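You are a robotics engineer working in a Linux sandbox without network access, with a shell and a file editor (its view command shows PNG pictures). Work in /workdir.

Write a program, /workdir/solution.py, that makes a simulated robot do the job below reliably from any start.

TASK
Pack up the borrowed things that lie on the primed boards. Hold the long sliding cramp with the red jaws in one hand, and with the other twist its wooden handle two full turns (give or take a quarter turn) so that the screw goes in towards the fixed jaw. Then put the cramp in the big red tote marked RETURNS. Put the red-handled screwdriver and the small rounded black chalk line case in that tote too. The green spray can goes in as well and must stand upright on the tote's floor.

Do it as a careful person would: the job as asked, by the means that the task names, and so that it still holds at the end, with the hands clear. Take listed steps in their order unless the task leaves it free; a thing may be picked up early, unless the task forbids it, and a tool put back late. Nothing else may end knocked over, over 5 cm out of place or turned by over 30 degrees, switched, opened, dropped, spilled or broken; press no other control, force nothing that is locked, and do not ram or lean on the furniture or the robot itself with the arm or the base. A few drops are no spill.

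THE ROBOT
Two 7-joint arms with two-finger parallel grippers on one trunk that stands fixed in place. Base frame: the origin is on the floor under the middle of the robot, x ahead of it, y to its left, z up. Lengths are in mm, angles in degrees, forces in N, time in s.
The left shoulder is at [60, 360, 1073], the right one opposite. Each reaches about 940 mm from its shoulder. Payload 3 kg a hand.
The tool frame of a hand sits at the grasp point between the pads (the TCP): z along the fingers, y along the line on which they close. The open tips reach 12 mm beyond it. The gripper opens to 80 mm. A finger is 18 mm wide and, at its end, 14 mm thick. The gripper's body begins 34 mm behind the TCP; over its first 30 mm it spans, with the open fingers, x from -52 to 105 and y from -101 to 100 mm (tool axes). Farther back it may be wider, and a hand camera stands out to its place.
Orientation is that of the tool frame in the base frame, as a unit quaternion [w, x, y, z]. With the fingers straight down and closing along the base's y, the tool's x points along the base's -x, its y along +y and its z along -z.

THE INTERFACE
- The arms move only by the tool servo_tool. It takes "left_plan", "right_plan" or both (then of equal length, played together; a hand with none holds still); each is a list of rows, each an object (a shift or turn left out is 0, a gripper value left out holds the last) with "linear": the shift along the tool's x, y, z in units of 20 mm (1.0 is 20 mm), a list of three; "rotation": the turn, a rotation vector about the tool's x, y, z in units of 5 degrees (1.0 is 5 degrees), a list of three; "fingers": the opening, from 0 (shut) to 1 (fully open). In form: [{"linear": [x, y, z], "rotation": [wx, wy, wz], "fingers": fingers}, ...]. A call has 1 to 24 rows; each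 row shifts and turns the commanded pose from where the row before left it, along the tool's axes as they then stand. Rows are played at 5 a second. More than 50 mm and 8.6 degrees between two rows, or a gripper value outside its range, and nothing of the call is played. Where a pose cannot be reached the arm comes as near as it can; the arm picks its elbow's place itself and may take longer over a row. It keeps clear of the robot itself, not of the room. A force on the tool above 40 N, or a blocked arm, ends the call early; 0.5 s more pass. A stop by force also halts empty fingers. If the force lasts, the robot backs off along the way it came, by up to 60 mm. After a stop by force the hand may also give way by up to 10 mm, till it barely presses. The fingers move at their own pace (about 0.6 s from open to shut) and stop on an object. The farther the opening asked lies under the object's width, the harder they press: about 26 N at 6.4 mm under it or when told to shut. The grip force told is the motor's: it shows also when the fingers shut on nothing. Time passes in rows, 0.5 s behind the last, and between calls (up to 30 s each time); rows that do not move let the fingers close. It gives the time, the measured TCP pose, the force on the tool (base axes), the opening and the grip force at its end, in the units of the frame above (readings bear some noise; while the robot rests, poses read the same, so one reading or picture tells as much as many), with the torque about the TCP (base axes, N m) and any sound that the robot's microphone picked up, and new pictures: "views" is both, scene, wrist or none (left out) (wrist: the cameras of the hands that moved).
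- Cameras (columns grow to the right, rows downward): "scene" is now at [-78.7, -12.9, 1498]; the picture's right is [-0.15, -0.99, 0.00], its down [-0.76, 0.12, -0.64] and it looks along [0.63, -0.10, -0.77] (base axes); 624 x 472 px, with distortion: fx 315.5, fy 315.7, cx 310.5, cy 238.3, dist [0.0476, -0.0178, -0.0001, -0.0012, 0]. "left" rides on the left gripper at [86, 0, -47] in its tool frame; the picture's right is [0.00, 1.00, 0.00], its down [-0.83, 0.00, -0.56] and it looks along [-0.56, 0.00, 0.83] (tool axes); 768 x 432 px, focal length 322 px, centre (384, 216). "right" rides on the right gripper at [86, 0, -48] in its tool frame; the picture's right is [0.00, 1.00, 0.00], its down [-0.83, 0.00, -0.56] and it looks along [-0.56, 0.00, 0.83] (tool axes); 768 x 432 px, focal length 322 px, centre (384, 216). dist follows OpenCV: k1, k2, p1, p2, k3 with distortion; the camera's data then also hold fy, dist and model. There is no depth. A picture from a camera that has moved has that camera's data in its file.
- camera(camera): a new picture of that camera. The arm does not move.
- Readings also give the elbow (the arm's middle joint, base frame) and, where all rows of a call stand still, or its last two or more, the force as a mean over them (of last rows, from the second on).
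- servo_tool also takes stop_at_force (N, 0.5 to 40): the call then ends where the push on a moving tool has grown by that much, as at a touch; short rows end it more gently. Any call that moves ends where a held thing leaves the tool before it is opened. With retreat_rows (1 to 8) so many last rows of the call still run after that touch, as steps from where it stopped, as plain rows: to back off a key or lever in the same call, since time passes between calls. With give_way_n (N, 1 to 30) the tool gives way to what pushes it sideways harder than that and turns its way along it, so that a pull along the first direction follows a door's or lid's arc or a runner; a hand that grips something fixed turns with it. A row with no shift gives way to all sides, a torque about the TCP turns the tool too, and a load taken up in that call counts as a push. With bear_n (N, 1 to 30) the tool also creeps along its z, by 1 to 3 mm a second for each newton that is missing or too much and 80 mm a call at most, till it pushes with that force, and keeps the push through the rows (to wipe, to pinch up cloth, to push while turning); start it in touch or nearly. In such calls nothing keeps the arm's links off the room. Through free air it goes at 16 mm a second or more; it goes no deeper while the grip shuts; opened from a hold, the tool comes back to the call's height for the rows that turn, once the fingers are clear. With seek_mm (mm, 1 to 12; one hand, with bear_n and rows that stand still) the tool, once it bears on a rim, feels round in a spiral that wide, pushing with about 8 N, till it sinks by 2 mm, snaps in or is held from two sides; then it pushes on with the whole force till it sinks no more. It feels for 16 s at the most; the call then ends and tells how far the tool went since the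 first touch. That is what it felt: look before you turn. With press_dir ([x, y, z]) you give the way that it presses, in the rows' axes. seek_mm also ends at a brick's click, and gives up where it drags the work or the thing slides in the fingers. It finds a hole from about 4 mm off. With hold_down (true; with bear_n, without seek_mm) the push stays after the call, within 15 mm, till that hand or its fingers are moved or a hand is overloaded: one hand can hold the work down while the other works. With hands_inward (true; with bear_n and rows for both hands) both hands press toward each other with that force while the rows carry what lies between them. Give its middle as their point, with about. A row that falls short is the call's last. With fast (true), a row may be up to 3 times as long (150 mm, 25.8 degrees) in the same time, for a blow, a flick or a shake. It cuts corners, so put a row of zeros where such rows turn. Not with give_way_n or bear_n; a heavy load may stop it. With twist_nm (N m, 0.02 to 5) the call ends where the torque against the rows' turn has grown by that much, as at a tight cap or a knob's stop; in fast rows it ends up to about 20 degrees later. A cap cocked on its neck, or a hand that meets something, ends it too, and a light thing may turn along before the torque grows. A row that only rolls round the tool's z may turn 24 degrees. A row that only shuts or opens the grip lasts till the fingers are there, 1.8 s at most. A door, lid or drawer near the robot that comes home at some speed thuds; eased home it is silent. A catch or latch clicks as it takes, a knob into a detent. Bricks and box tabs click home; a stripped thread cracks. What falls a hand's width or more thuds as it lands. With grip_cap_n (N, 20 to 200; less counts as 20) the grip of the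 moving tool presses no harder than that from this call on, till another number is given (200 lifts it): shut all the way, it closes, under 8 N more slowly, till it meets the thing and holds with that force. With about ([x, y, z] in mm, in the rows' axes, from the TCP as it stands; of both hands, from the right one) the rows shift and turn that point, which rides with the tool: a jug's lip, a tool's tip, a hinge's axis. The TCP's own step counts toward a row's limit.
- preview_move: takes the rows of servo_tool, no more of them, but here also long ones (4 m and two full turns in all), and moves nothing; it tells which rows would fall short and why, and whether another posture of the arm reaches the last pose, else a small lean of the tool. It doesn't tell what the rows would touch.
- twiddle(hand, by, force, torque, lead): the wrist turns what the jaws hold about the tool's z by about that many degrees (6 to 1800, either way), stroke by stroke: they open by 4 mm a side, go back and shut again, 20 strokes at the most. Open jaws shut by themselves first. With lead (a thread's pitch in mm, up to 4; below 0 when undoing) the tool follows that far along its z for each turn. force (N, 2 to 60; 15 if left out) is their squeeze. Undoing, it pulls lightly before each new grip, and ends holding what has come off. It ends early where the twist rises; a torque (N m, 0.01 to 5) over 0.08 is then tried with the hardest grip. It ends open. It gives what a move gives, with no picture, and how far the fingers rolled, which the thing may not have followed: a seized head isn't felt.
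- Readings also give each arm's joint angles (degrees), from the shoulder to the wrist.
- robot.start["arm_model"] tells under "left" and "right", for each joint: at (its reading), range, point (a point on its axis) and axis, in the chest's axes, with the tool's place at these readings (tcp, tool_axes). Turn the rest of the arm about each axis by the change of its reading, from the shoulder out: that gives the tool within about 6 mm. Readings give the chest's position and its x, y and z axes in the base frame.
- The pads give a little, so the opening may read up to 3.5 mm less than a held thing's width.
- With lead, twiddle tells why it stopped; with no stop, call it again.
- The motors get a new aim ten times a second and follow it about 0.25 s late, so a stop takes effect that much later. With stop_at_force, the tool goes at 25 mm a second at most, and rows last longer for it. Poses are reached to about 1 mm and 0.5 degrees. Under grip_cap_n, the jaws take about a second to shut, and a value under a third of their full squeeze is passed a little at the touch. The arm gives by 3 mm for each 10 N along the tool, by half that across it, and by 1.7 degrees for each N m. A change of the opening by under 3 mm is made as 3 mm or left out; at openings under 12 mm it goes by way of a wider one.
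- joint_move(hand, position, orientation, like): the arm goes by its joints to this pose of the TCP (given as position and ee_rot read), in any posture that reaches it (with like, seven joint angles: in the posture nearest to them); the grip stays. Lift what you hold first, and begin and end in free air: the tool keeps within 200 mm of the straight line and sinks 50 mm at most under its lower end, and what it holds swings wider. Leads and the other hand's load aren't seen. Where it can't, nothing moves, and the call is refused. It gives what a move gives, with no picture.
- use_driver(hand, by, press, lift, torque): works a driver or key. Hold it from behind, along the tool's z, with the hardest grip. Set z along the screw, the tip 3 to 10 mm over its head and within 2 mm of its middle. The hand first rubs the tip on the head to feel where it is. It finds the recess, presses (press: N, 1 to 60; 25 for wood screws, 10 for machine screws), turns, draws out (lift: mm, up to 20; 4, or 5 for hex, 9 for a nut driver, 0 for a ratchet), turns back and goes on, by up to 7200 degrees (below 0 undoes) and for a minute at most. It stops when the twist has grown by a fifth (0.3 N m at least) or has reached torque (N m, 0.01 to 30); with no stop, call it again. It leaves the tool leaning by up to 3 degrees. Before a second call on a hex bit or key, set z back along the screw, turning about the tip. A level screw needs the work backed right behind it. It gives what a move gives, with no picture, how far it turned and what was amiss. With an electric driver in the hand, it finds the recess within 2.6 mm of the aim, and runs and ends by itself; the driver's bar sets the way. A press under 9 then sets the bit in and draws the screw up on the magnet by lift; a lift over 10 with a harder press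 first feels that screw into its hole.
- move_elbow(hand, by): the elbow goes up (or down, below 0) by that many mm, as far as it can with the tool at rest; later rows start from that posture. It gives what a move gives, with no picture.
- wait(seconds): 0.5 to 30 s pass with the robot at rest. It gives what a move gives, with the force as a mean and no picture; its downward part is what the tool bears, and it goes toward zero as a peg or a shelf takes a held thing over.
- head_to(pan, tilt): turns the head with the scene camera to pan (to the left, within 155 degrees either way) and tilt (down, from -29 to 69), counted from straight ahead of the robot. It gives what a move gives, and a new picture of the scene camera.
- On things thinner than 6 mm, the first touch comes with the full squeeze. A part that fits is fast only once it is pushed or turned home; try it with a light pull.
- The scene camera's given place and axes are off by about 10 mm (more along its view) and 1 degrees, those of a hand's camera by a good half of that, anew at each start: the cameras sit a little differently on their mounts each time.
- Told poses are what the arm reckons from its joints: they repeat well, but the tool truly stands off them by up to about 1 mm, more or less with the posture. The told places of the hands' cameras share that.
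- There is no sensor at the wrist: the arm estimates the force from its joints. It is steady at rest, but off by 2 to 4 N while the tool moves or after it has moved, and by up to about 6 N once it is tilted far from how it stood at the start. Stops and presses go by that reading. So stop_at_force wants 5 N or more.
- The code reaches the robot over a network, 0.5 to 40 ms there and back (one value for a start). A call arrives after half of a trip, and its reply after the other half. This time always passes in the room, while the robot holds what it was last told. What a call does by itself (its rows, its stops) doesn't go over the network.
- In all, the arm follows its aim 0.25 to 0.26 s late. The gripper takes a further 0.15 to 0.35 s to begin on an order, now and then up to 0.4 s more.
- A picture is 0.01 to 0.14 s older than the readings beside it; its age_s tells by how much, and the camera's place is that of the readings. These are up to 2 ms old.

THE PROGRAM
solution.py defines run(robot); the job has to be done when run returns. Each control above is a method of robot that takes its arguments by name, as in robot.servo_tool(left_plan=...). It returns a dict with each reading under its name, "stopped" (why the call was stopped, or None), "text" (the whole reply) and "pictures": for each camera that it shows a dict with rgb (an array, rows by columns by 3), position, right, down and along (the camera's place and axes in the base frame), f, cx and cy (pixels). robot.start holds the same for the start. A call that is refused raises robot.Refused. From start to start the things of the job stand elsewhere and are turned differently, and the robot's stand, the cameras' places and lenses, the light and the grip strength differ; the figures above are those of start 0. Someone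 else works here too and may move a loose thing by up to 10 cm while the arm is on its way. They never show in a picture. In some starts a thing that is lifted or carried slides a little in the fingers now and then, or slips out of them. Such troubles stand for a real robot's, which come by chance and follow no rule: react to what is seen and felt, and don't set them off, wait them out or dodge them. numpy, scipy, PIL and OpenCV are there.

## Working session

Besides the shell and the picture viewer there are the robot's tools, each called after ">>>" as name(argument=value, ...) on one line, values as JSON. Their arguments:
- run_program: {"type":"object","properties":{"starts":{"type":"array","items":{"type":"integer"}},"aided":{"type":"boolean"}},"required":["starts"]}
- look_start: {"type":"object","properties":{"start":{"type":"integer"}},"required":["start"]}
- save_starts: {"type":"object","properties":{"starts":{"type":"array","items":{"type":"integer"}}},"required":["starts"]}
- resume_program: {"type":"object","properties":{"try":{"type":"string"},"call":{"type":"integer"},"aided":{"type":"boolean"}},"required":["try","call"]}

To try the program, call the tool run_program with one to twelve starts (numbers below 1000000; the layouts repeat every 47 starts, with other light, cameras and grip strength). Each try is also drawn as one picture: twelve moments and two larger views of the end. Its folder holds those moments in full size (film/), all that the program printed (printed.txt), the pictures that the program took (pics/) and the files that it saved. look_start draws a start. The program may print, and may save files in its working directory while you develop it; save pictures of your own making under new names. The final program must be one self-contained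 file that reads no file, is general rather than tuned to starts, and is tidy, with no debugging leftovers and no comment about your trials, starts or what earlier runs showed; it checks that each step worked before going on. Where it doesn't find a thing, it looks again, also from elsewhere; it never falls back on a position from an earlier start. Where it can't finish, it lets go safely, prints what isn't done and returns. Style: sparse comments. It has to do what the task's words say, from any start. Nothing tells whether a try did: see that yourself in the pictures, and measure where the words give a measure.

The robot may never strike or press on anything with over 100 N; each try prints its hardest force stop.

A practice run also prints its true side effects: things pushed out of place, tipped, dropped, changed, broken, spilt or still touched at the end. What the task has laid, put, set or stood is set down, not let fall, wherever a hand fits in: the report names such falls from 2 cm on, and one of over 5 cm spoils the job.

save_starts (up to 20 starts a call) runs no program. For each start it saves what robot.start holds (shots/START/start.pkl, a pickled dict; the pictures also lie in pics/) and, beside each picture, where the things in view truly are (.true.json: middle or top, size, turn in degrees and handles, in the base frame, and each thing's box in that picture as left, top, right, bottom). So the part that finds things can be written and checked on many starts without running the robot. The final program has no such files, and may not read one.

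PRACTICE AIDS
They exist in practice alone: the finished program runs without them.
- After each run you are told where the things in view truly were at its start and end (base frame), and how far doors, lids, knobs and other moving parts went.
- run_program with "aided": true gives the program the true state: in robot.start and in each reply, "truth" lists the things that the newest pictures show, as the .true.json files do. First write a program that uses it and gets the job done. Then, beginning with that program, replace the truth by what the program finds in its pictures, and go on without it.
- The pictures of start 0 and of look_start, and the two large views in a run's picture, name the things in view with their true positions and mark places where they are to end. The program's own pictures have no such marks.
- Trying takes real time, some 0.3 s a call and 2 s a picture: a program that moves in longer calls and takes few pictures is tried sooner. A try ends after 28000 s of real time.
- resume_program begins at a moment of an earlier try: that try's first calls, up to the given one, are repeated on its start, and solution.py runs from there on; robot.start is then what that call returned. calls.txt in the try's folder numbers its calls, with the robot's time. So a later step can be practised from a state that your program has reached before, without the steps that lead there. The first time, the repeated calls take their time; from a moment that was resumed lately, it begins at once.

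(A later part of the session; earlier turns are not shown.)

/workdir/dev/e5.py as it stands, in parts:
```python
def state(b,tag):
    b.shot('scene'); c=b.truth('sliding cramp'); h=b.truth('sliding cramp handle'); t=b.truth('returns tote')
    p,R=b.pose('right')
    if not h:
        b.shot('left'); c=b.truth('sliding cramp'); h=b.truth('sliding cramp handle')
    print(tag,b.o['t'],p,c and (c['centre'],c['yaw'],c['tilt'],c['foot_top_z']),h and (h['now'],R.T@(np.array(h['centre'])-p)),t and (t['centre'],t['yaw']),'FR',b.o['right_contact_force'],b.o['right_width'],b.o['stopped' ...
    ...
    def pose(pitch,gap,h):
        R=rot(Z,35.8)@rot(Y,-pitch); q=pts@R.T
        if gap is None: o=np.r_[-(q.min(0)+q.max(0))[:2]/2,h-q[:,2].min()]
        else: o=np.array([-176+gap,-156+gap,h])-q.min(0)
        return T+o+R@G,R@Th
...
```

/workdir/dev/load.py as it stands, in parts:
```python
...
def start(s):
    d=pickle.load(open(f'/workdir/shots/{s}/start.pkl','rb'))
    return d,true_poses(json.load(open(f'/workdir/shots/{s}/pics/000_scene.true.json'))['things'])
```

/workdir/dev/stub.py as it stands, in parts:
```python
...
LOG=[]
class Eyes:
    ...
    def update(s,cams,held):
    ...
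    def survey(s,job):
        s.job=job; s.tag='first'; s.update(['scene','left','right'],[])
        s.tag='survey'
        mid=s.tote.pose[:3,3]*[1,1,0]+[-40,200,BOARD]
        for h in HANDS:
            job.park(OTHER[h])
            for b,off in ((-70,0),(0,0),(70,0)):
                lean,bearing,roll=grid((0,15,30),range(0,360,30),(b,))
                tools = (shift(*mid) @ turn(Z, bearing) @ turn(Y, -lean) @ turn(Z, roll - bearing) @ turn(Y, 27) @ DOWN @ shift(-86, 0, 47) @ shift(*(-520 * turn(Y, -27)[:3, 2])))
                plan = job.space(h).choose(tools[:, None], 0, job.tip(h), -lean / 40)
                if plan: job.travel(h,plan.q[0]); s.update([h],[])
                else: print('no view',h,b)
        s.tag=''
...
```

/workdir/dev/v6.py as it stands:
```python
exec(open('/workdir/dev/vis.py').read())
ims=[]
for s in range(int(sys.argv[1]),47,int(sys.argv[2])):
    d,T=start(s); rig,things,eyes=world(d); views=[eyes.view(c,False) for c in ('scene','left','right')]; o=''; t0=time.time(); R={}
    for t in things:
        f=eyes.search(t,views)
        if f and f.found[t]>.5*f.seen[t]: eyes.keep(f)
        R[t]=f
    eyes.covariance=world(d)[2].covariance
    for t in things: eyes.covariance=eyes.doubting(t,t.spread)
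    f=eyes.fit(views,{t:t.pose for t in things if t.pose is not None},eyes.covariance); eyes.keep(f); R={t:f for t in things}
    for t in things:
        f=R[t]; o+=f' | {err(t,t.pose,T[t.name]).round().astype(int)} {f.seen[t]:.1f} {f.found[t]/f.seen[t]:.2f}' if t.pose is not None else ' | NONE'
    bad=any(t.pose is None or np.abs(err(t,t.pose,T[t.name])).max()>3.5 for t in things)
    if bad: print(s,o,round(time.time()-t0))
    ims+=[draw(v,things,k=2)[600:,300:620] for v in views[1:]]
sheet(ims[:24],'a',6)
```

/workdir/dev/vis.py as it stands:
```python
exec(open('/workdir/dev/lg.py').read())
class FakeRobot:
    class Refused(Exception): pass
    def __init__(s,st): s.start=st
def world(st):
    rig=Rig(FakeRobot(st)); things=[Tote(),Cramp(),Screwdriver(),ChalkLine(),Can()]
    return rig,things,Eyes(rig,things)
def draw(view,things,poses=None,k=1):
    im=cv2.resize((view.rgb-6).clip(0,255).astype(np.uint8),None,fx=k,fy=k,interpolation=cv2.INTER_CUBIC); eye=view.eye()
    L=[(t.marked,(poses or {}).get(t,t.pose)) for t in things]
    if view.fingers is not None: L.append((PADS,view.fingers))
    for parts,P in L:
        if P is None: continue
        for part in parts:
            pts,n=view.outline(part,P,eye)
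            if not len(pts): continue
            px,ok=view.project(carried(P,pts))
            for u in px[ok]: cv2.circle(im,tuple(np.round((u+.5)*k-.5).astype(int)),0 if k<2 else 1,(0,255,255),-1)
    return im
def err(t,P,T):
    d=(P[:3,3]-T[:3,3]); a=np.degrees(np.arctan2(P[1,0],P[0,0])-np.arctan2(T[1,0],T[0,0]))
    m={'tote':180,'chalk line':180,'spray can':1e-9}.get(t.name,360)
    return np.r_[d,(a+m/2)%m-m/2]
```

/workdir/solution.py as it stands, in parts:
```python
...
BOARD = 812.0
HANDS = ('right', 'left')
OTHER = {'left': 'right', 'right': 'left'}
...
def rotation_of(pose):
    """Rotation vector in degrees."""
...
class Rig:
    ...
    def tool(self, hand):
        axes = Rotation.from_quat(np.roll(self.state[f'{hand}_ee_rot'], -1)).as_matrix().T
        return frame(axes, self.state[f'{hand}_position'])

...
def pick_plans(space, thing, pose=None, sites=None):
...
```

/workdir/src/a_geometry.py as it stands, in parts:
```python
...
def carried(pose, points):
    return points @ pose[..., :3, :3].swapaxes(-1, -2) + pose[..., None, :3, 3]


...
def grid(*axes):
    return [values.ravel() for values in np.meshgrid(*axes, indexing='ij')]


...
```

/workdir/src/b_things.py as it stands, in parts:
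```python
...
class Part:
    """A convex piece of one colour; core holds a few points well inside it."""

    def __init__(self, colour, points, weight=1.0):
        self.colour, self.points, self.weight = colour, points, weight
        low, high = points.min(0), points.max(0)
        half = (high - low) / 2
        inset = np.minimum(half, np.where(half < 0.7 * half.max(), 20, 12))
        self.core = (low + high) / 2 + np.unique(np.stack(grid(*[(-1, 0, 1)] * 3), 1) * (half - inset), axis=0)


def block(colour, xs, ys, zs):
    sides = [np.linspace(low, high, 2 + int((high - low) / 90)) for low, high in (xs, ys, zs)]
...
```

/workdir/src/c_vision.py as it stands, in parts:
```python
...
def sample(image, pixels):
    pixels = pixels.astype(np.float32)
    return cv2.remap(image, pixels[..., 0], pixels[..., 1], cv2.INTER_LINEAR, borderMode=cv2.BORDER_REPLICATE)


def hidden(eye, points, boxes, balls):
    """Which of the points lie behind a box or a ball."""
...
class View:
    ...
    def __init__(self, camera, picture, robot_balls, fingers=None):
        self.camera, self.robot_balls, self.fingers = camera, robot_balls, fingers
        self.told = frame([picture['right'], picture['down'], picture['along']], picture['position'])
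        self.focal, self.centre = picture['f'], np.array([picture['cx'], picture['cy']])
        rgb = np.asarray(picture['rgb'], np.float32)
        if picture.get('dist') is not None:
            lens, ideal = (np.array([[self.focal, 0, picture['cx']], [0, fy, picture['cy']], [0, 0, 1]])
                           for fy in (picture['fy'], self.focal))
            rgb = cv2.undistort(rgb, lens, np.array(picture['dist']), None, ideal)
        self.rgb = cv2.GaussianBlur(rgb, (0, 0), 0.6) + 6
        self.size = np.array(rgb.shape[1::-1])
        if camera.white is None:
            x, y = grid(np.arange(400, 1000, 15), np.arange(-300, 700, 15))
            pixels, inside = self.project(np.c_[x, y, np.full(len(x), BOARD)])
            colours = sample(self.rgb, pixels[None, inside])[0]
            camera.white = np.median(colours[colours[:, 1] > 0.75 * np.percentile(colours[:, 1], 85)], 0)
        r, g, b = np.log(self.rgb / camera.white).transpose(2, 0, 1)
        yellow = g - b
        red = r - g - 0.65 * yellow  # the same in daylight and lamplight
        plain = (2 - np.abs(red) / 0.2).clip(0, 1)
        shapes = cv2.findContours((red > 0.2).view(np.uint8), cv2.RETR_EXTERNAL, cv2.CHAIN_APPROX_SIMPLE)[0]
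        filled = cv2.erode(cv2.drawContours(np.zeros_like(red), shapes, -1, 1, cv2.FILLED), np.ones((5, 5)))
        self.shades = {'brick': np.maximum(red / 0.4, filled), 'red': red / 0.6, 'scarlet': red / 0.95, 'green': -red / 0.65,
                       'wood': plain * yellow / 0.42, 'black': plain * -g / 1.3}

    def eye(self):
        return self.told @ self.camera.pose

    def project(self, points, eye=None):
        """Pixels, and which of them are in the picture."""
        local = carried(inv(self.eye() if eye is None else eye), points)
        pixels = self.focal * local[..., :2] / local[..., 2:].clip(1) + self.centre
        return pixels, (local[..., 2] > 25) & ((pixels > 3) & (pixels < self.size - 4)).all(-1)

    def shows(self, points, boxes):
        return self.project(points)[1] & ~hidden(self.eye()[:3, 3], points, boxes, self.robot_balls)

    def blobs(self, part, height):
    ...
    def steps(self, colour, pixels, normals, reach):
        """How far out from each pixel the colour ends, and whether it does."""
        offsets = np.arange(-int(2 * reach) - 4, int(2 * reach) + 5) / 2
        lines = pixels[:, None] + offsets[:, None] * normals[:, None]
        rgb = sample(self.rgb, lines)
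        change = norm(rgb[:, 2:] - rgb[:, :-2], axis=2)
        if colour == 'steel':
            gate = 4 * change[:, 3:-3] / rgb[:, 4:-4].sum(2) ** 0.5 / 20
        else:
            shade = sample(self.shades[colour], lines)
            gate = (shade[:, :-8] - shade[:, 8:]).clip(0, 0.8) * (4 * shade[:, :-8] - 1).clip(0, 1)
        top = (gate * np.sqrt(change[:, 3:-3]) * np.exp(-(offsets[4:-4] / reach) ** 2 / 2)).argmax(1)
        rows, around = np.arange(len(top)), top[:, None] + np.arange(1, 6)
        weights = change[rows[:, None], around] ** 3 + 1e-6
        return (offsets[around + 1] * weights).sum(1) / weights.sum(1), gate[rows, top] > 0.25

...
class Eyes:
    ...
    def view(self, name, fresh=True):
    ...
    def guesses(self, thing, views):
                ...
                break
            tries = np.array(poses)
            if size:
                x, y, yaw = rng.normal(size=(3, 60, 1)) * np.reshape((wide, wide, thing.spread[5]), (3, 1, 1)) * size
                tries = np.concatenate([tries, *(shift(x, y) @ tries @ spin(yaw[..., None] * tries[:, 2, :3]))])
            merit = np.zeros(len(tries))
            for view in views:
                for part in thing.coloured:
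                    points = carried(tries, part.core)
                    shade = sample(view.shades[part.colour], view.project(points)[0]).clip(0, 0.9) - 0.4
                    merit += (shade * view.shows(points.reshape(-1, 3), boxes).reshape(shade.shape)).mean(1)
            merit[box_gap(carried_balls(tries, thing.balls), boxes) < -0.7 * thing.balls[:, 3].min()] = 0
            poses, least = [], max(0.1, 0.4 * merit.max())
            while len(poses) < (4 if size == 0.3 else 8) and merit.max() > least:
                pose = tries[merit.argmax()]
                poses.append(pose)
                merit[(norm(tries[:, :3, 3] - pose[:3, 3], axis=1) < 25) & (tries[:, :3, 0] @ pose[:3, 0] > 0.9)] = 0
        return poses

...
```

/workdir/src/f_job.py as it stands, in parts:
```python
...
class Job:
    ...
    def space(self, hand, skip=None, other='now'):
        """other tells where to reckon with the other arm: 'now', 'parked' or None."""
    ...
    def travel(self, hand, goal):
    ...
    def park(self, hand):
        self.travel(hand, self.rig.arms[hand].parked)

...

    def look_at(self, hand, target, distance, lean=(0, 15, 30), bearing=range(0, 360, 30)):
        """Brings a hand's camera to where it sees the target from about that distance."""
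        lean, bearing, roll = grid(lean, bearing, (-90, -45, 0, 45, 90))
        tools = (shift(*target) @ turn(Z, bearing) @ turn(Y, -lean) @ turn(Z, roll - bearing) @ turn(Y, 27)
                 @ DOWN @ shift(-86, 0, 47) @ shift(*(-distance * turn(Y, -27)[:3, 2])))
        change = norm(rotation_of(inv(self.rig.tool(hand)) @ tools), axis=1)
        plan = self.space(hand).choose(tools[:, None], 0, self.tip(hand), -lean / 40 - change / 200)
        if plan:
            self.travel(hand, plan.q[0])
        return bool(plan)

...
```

View /workdir/pics/a.png

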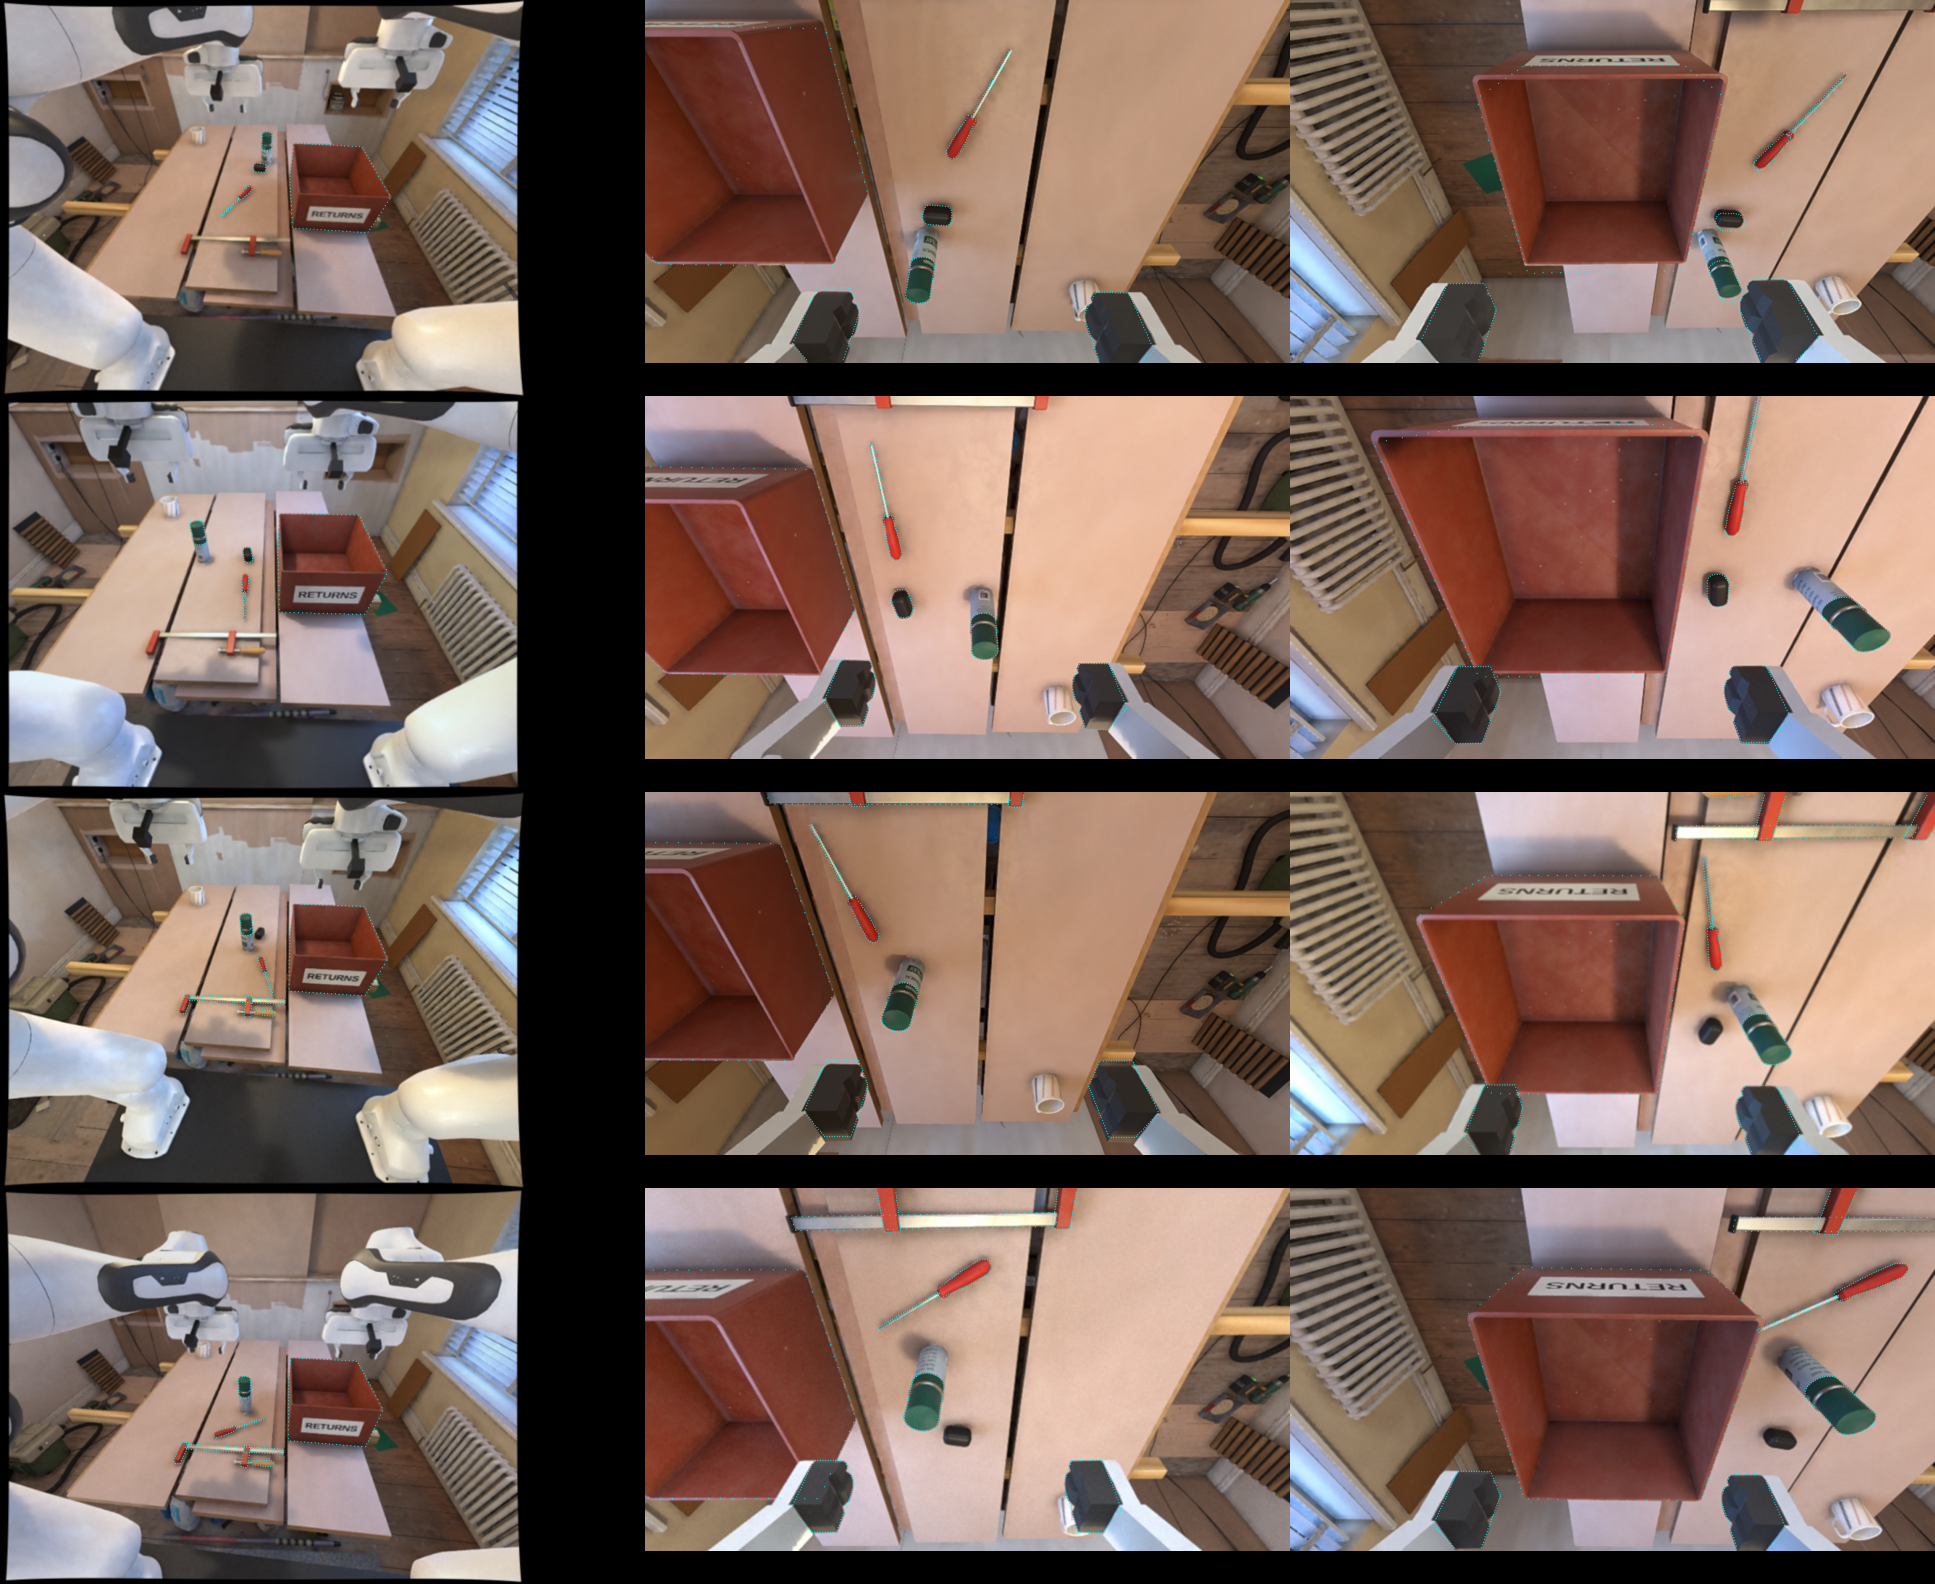

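```bash
cd /workdir; python3 - <<'E'
s=open('/workdir/src/c_vision.py').read()
a=s.index("        shapes = cv2.findContours"); b=s.index("        self.shades =")
s=s[:a]+s[b:].replace("np.maximum(red / 0.4, filled)","red / 0.4")
s=s.replace('''            gate = (shade[:, :-8] - shade[:, 8:]).clip(0, 0.8)''','''            beyond = shade if colour == 'black' else np.maximum.accumulate(shade[:, ::-1], 1)[:, ::-1]
            gate = (shade[:, :-8] - beyond[:, 8:]).clip(0, 0.8)''')
s=s.replace('''                    points = carried(tries, part.core)
                    shade = sample(view.shades[part.colour], view.project(points)[0]).clip(0, 0.9) - 0.4
                    merit += (shade * view.shows(points.reshape(-1, 3), boxes).reshape(shade.shape)).mean(1)
''','''                    merit += view.contrast(part, tries, boxes)
''')
s=s.replace('''    def shows(self, points, boxes):
        return self.project(points)[1] & ~hidden(self.eye()[:3, 3], points, boxes, self.robot_balls)
''','''    def contrast(self, part, poses, boxes):
        """For each pose, how much more of its colour is on the part than around it."""
        points = carried(poses, np.vstack([part.core, part.ring]))
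        pixels, shown = self.project(points)
        shown[shown] = ~hidden(self.eye()[:3, 3], points[shown], boxes, self.robot_balls)
        shade, count = sample(self.shades[part.colour], pixels).clip(0, 1.2), len(part.core)
        around = (shade * shown)[:, count:].sum(1) / shown[:, count:].sum(1).clip(1)
        return ((shade - around[:, None] - 0.2) * shown)[:, :count].mean(1)
''')
open('/workdir/src/c_vision.py','w').write(s)
s=open('/workdir/src/b_things.py').read()
s=s.replace("core holds a few points well inside it.","core and ring hold a few points inside and around it.")
s=s.replace('''(half - inset), axis=0)
''','''(half - inset), axis=0)
        around = np.delete(np.stack(grid((-1, 0, 1), (-1, 0, 1), [0]), 1), 4, 0)
        self.ring = (low + high) / 2 + around * (half + 12 + half[2] / 2)
''')
open('/workdir/src/b_things.py','w').write(s)
E
(python3 dev/v6.py 1 2 > /tmp/o1 &  python3 dev/v6.py 0 2; wait; cat /tmp/o1)
```

```text
2  | [ 6 -1  0  0] 2.1 0.86 | [ 2 -1 -2  0] 6.4 0.90 | [ 3  0 -1  1] 6.0 0.91 | [3 0 0 1] 3.0 1.00 | [2 1 1 0] 3.0 0.93 10
10  | [2 1 0 1] 2.1 0.92 | [-1 -1  0  1] 7.6 0.93 | [-5  2  1  1] 4.5 0.73 | [-2  0  2  1] 2.0 0.92 | [-4  2  2  0] 2.7 0.86 11
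12  | [ 3 -2  1  0] 2.2 0.85 | NONE | [ 4 -1 -1  0] 5.3 0.88 | [ 5 -2 -2  0] 3.0 0.99 | [ 6 -2  0  0] 3.0 0.93 8
20  | NONE | [-2 -2 -1  1] 4.8 0.90 | [-2 -2 -1 -1] 6.0 0.76 | [-4 -4 -1  0] 3.0 1.00 | [-4 -3 -1  0] 3.0 0.94 8
22  | [2 0 1 0] 2.4 0.84 | NONE | [2 0 0 0] 6.0 0.79 | [2 0 0 1] 3.0 1.00 | [1 0 2 0] 3.0 0.83 7
26  | [6 0 1 0] 2.6 0.77 | NONE | [4 0 1 0] 5.9 0.96 | [6 0 1 0] 3.0 1.00 | [5 1 1 0] 3.0 0.91 10
30  | [8 0 1 0] 2.5 0.78 | [ 5 -3 -1  1] 6.1 0.93 | [5 0 0 1] 6.0 0.85 | [6 1 2 0] 3.0 1.00 | [4 2 1 0] 3.0 0.86 9
32  | [ 8 -3  1  0] 2.5 0.80 | NONE | [ 4 -2 -1  0] 6.0 0.91 | [ 5 -2  0  0] 3.0 0.88 | [ 6 -2 -1  0] 3.0 0.91 11
34  | [3 0 1 0] 2.3 0.93 | [3 1 0 0] 4.1 0.95 | [3 0 0 1] 5.3 0.72 | [3 0 1 0] 3.0 1.00 | [4 0 1 0] 3.0 0.92 9
36  | [ 7 -1  1  0] 2.1 0.98 | [ 5 -2  0  1] 4.5 0.95 | [ 6 -1 -1  0] 5.6 0.87 | [6 0 0 0] 3.0 1.00 | [8 2 1 0] 3.0 0.87 8
38  | [ 5 -1  2  0] 2.5 0.91 | [ 5 -2  0  0] 9.2 0.88 | [ 5 -1  0  1] 6.0 0.73 | NONE | [ 9  1 -1  0] 2.6 0.93 11
40  | [ 31 -19   1  89] 2.4 0.43 | [ 6  1 -1  0] 9.7 0.87 | [ 8  2 -1  0] 6.0 0.98 | [12  1 -2  0] 3.0 1.00 | [14  2 -1  0] 2.5 0.92 11
42  | [ 0 -2  1  0] 2.3 0.84 | NONE | [ 1 -2 -1  0] 6.0 0.85 | [ 1 -2 -1  0] 3.0 1.00 | [ 0 -2  0  0] 2.6 0.79 9
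44  | [  2 -21   1  89] 2.4 0.44 | [-6  4  2  0] 5.3 0.92 | [-3  2 -1 -1] 6.0 0.79 | [-4 -1 -1  0] 3.0 1.00 | [-3 -3 -1  0] 3.0 0.80 7
46  | [ 4 -1  0  0] 2.6 0.79 | [ 3 -2 -1  0] 6.2 0.95 | [ 3 -1 -1  1] 6.0 0.78 | [ 4 -1  0  0] 2.5 0.92 | [5 0 0 0] 3.0 0.95 8
5  | [  2 -18   2  89] 2.3 0.30 | [-6  0  1  0] 7.6 0.86 | [-7  0  2 -1] 6.0 0.91 | [-10   0  -1   0] 3.0 1.00 | [-11   2   0   0] 2.1 0.85 9
9  | [ 24 -12   0  87] 2.3 0.27 | NONE | [10  2 -2  0] 6.0 0.89 | [13  2 -1  0] 3.0 1.00 | [9 3 1 0] 3.0 0.92 12
11  | [ 3 -2  1 -1] 2.4 0.89 | [ 7  3  1 -1] 6.3 0.93 | [ 6 -1  0  0] 6.0 0.95 | [ 8 -2  1 -1] 3.0 1.00 | [ 6 -1  2  0] 3.0 0.91 11
17  | NONE | [-4  1  1  0] 7.9 0.82 | [-4  2 -1  0] 6.0 0.89 | [-3  2 -3  0] 3.0 0.94 | [-2  2 -2  0] 3.0 0.83 8
19  | [ 25 -20   0 -90] 2.1 0.58 | [ 0 -8  4  1] 4.5 0.84 | [3 0 0 0] 5.6 0.84 | [ 4  1 -1  0] 2.4 0.97 | [2 1 0 0] 3.0 0.80 7
21  | [ 1 -1  0  0] 2.3 0.91 | NONE | [ 1  0 -1  0] 5.7 0.92 | [ 0 -1  0  0] 3.0 1.00 | [ 1  0 -1  0] 3.0 0.75 6
25  | NONE | [-1 -2  0  0] 4.8 0.92 | [ 0 -3 -1  0] 5.4 0.82 | [-2 -3 -1  0] 2.7 1.00 | [-1 -2  0  0] 3.0 0.86 8
27  | [ 3 -2  0  0] 2.6 0.90 | [ 4  0 -3  0] 8.4 0.87 | [ 4 -1 -2  0] 6.0 0.80 | [ 4 -1  0  0] 3.0 1.00 | [ 5 -1  2  0] 3.0 0.83 11
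29  | [ 3 -3  1 -1] 2.5 0.90 | [ 5 -1 -1  0] 7.5 0.87 | [ 6 -2 -1  0] 6.0 0.91 | NONE | [ 6 -2  0  0] 3.0 0.92 10
37  | [ 10 -14   2  89] 2.4 0.29 | [ 3 -1  4  0] 6.0 0.89 | [ 4  3 -1  0] 5.9 0.89 | [7 4 0 0] 2.9 1.00 | [4 3 1 0] 3.0 0.80 12
39  | [ 5 -2  0  0] 2.4 0.84 | NONE | [ 2 -1 -1  1] 4.9 0.88 | [ 1 -1 -1  0] 3.0 1.00 | [ 2 -1 -1  0] 3.0 0.86 6
41  | [ 17 -19   0  90] 2.3 0.39 | [ 2 -1  2  0] 5.5 0.85 | [2 0 0 0] 6.0 0.88 | [3 0 0 0] 3.0 1.00 | [ 5  1 -1  0] 2.1 0.86 9
```

```bash
cd /workdir; python3 - <<'E'
s=open('/workdir/src/f_job.py').read()
s=s.replace("def look_at(self, hand, target, distance, lean=(0, 15, 30), bearing=range(0, 360, 30)):","def look_at(self, hand, target, distance, rolls):")
s=s.replace("grid(lean, bearing, (-90, -45, 0, 45, 90))","grid((0, 15, 30), range(0, 360, 30), rolls)")
s=s.replace("""        change = norm(rotation_of(inv(self.rig.tool(hand)) @ tools), axis=1)
""","").replace("-lean / 40 - change / 200)","-lean / 40)")
open('/workdir/src/f_job.py','w').write(s)
E
cat > dev/x3.py <<'E'
def run(robot):
    j=Job(robot); e=j.eyes; e.job=j; rig=j.rig
    e.update(['scene','left','right'],[])
    mid=np.mean([t.pose[:3,3] for t in j.items],0); mid[2]=BOARD; e.tag='survey'
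    try:
        for h in HANDS:
            j.park(OTHER[h])
            for r in (-80,80):
                if j.look_at(h,mid,500,(r,r*.75)): e.update([h],[])
                else: print('no view',h,r)
        print(rig.state['t'])
        e.tag='pre'
        for t in j.items:
            c=[(h,p) for h in HANDS for p in pick_plans(j.space(h,t,'parked'),t)[:1]]
            if c:
                h,p=max(c,key=lambda o:o[1].merit); j.park(OTHER[h]); j.travel(h,p.q[0]); e.tag='pre '+t.name; e.update([h,'scene'],[])
    except Setback as s: print(s)
    print(rig.state['t'])
    pickle.dump((robot.start['arm_model'],LOG),open('log.pkl','wb'))
E
cat src/a_*.py src/b_*.py src/d_*.py src/e_*.py src/f_*.py dev/stub.py dev/x3.py > solution.py
```

```text
(no output)
```

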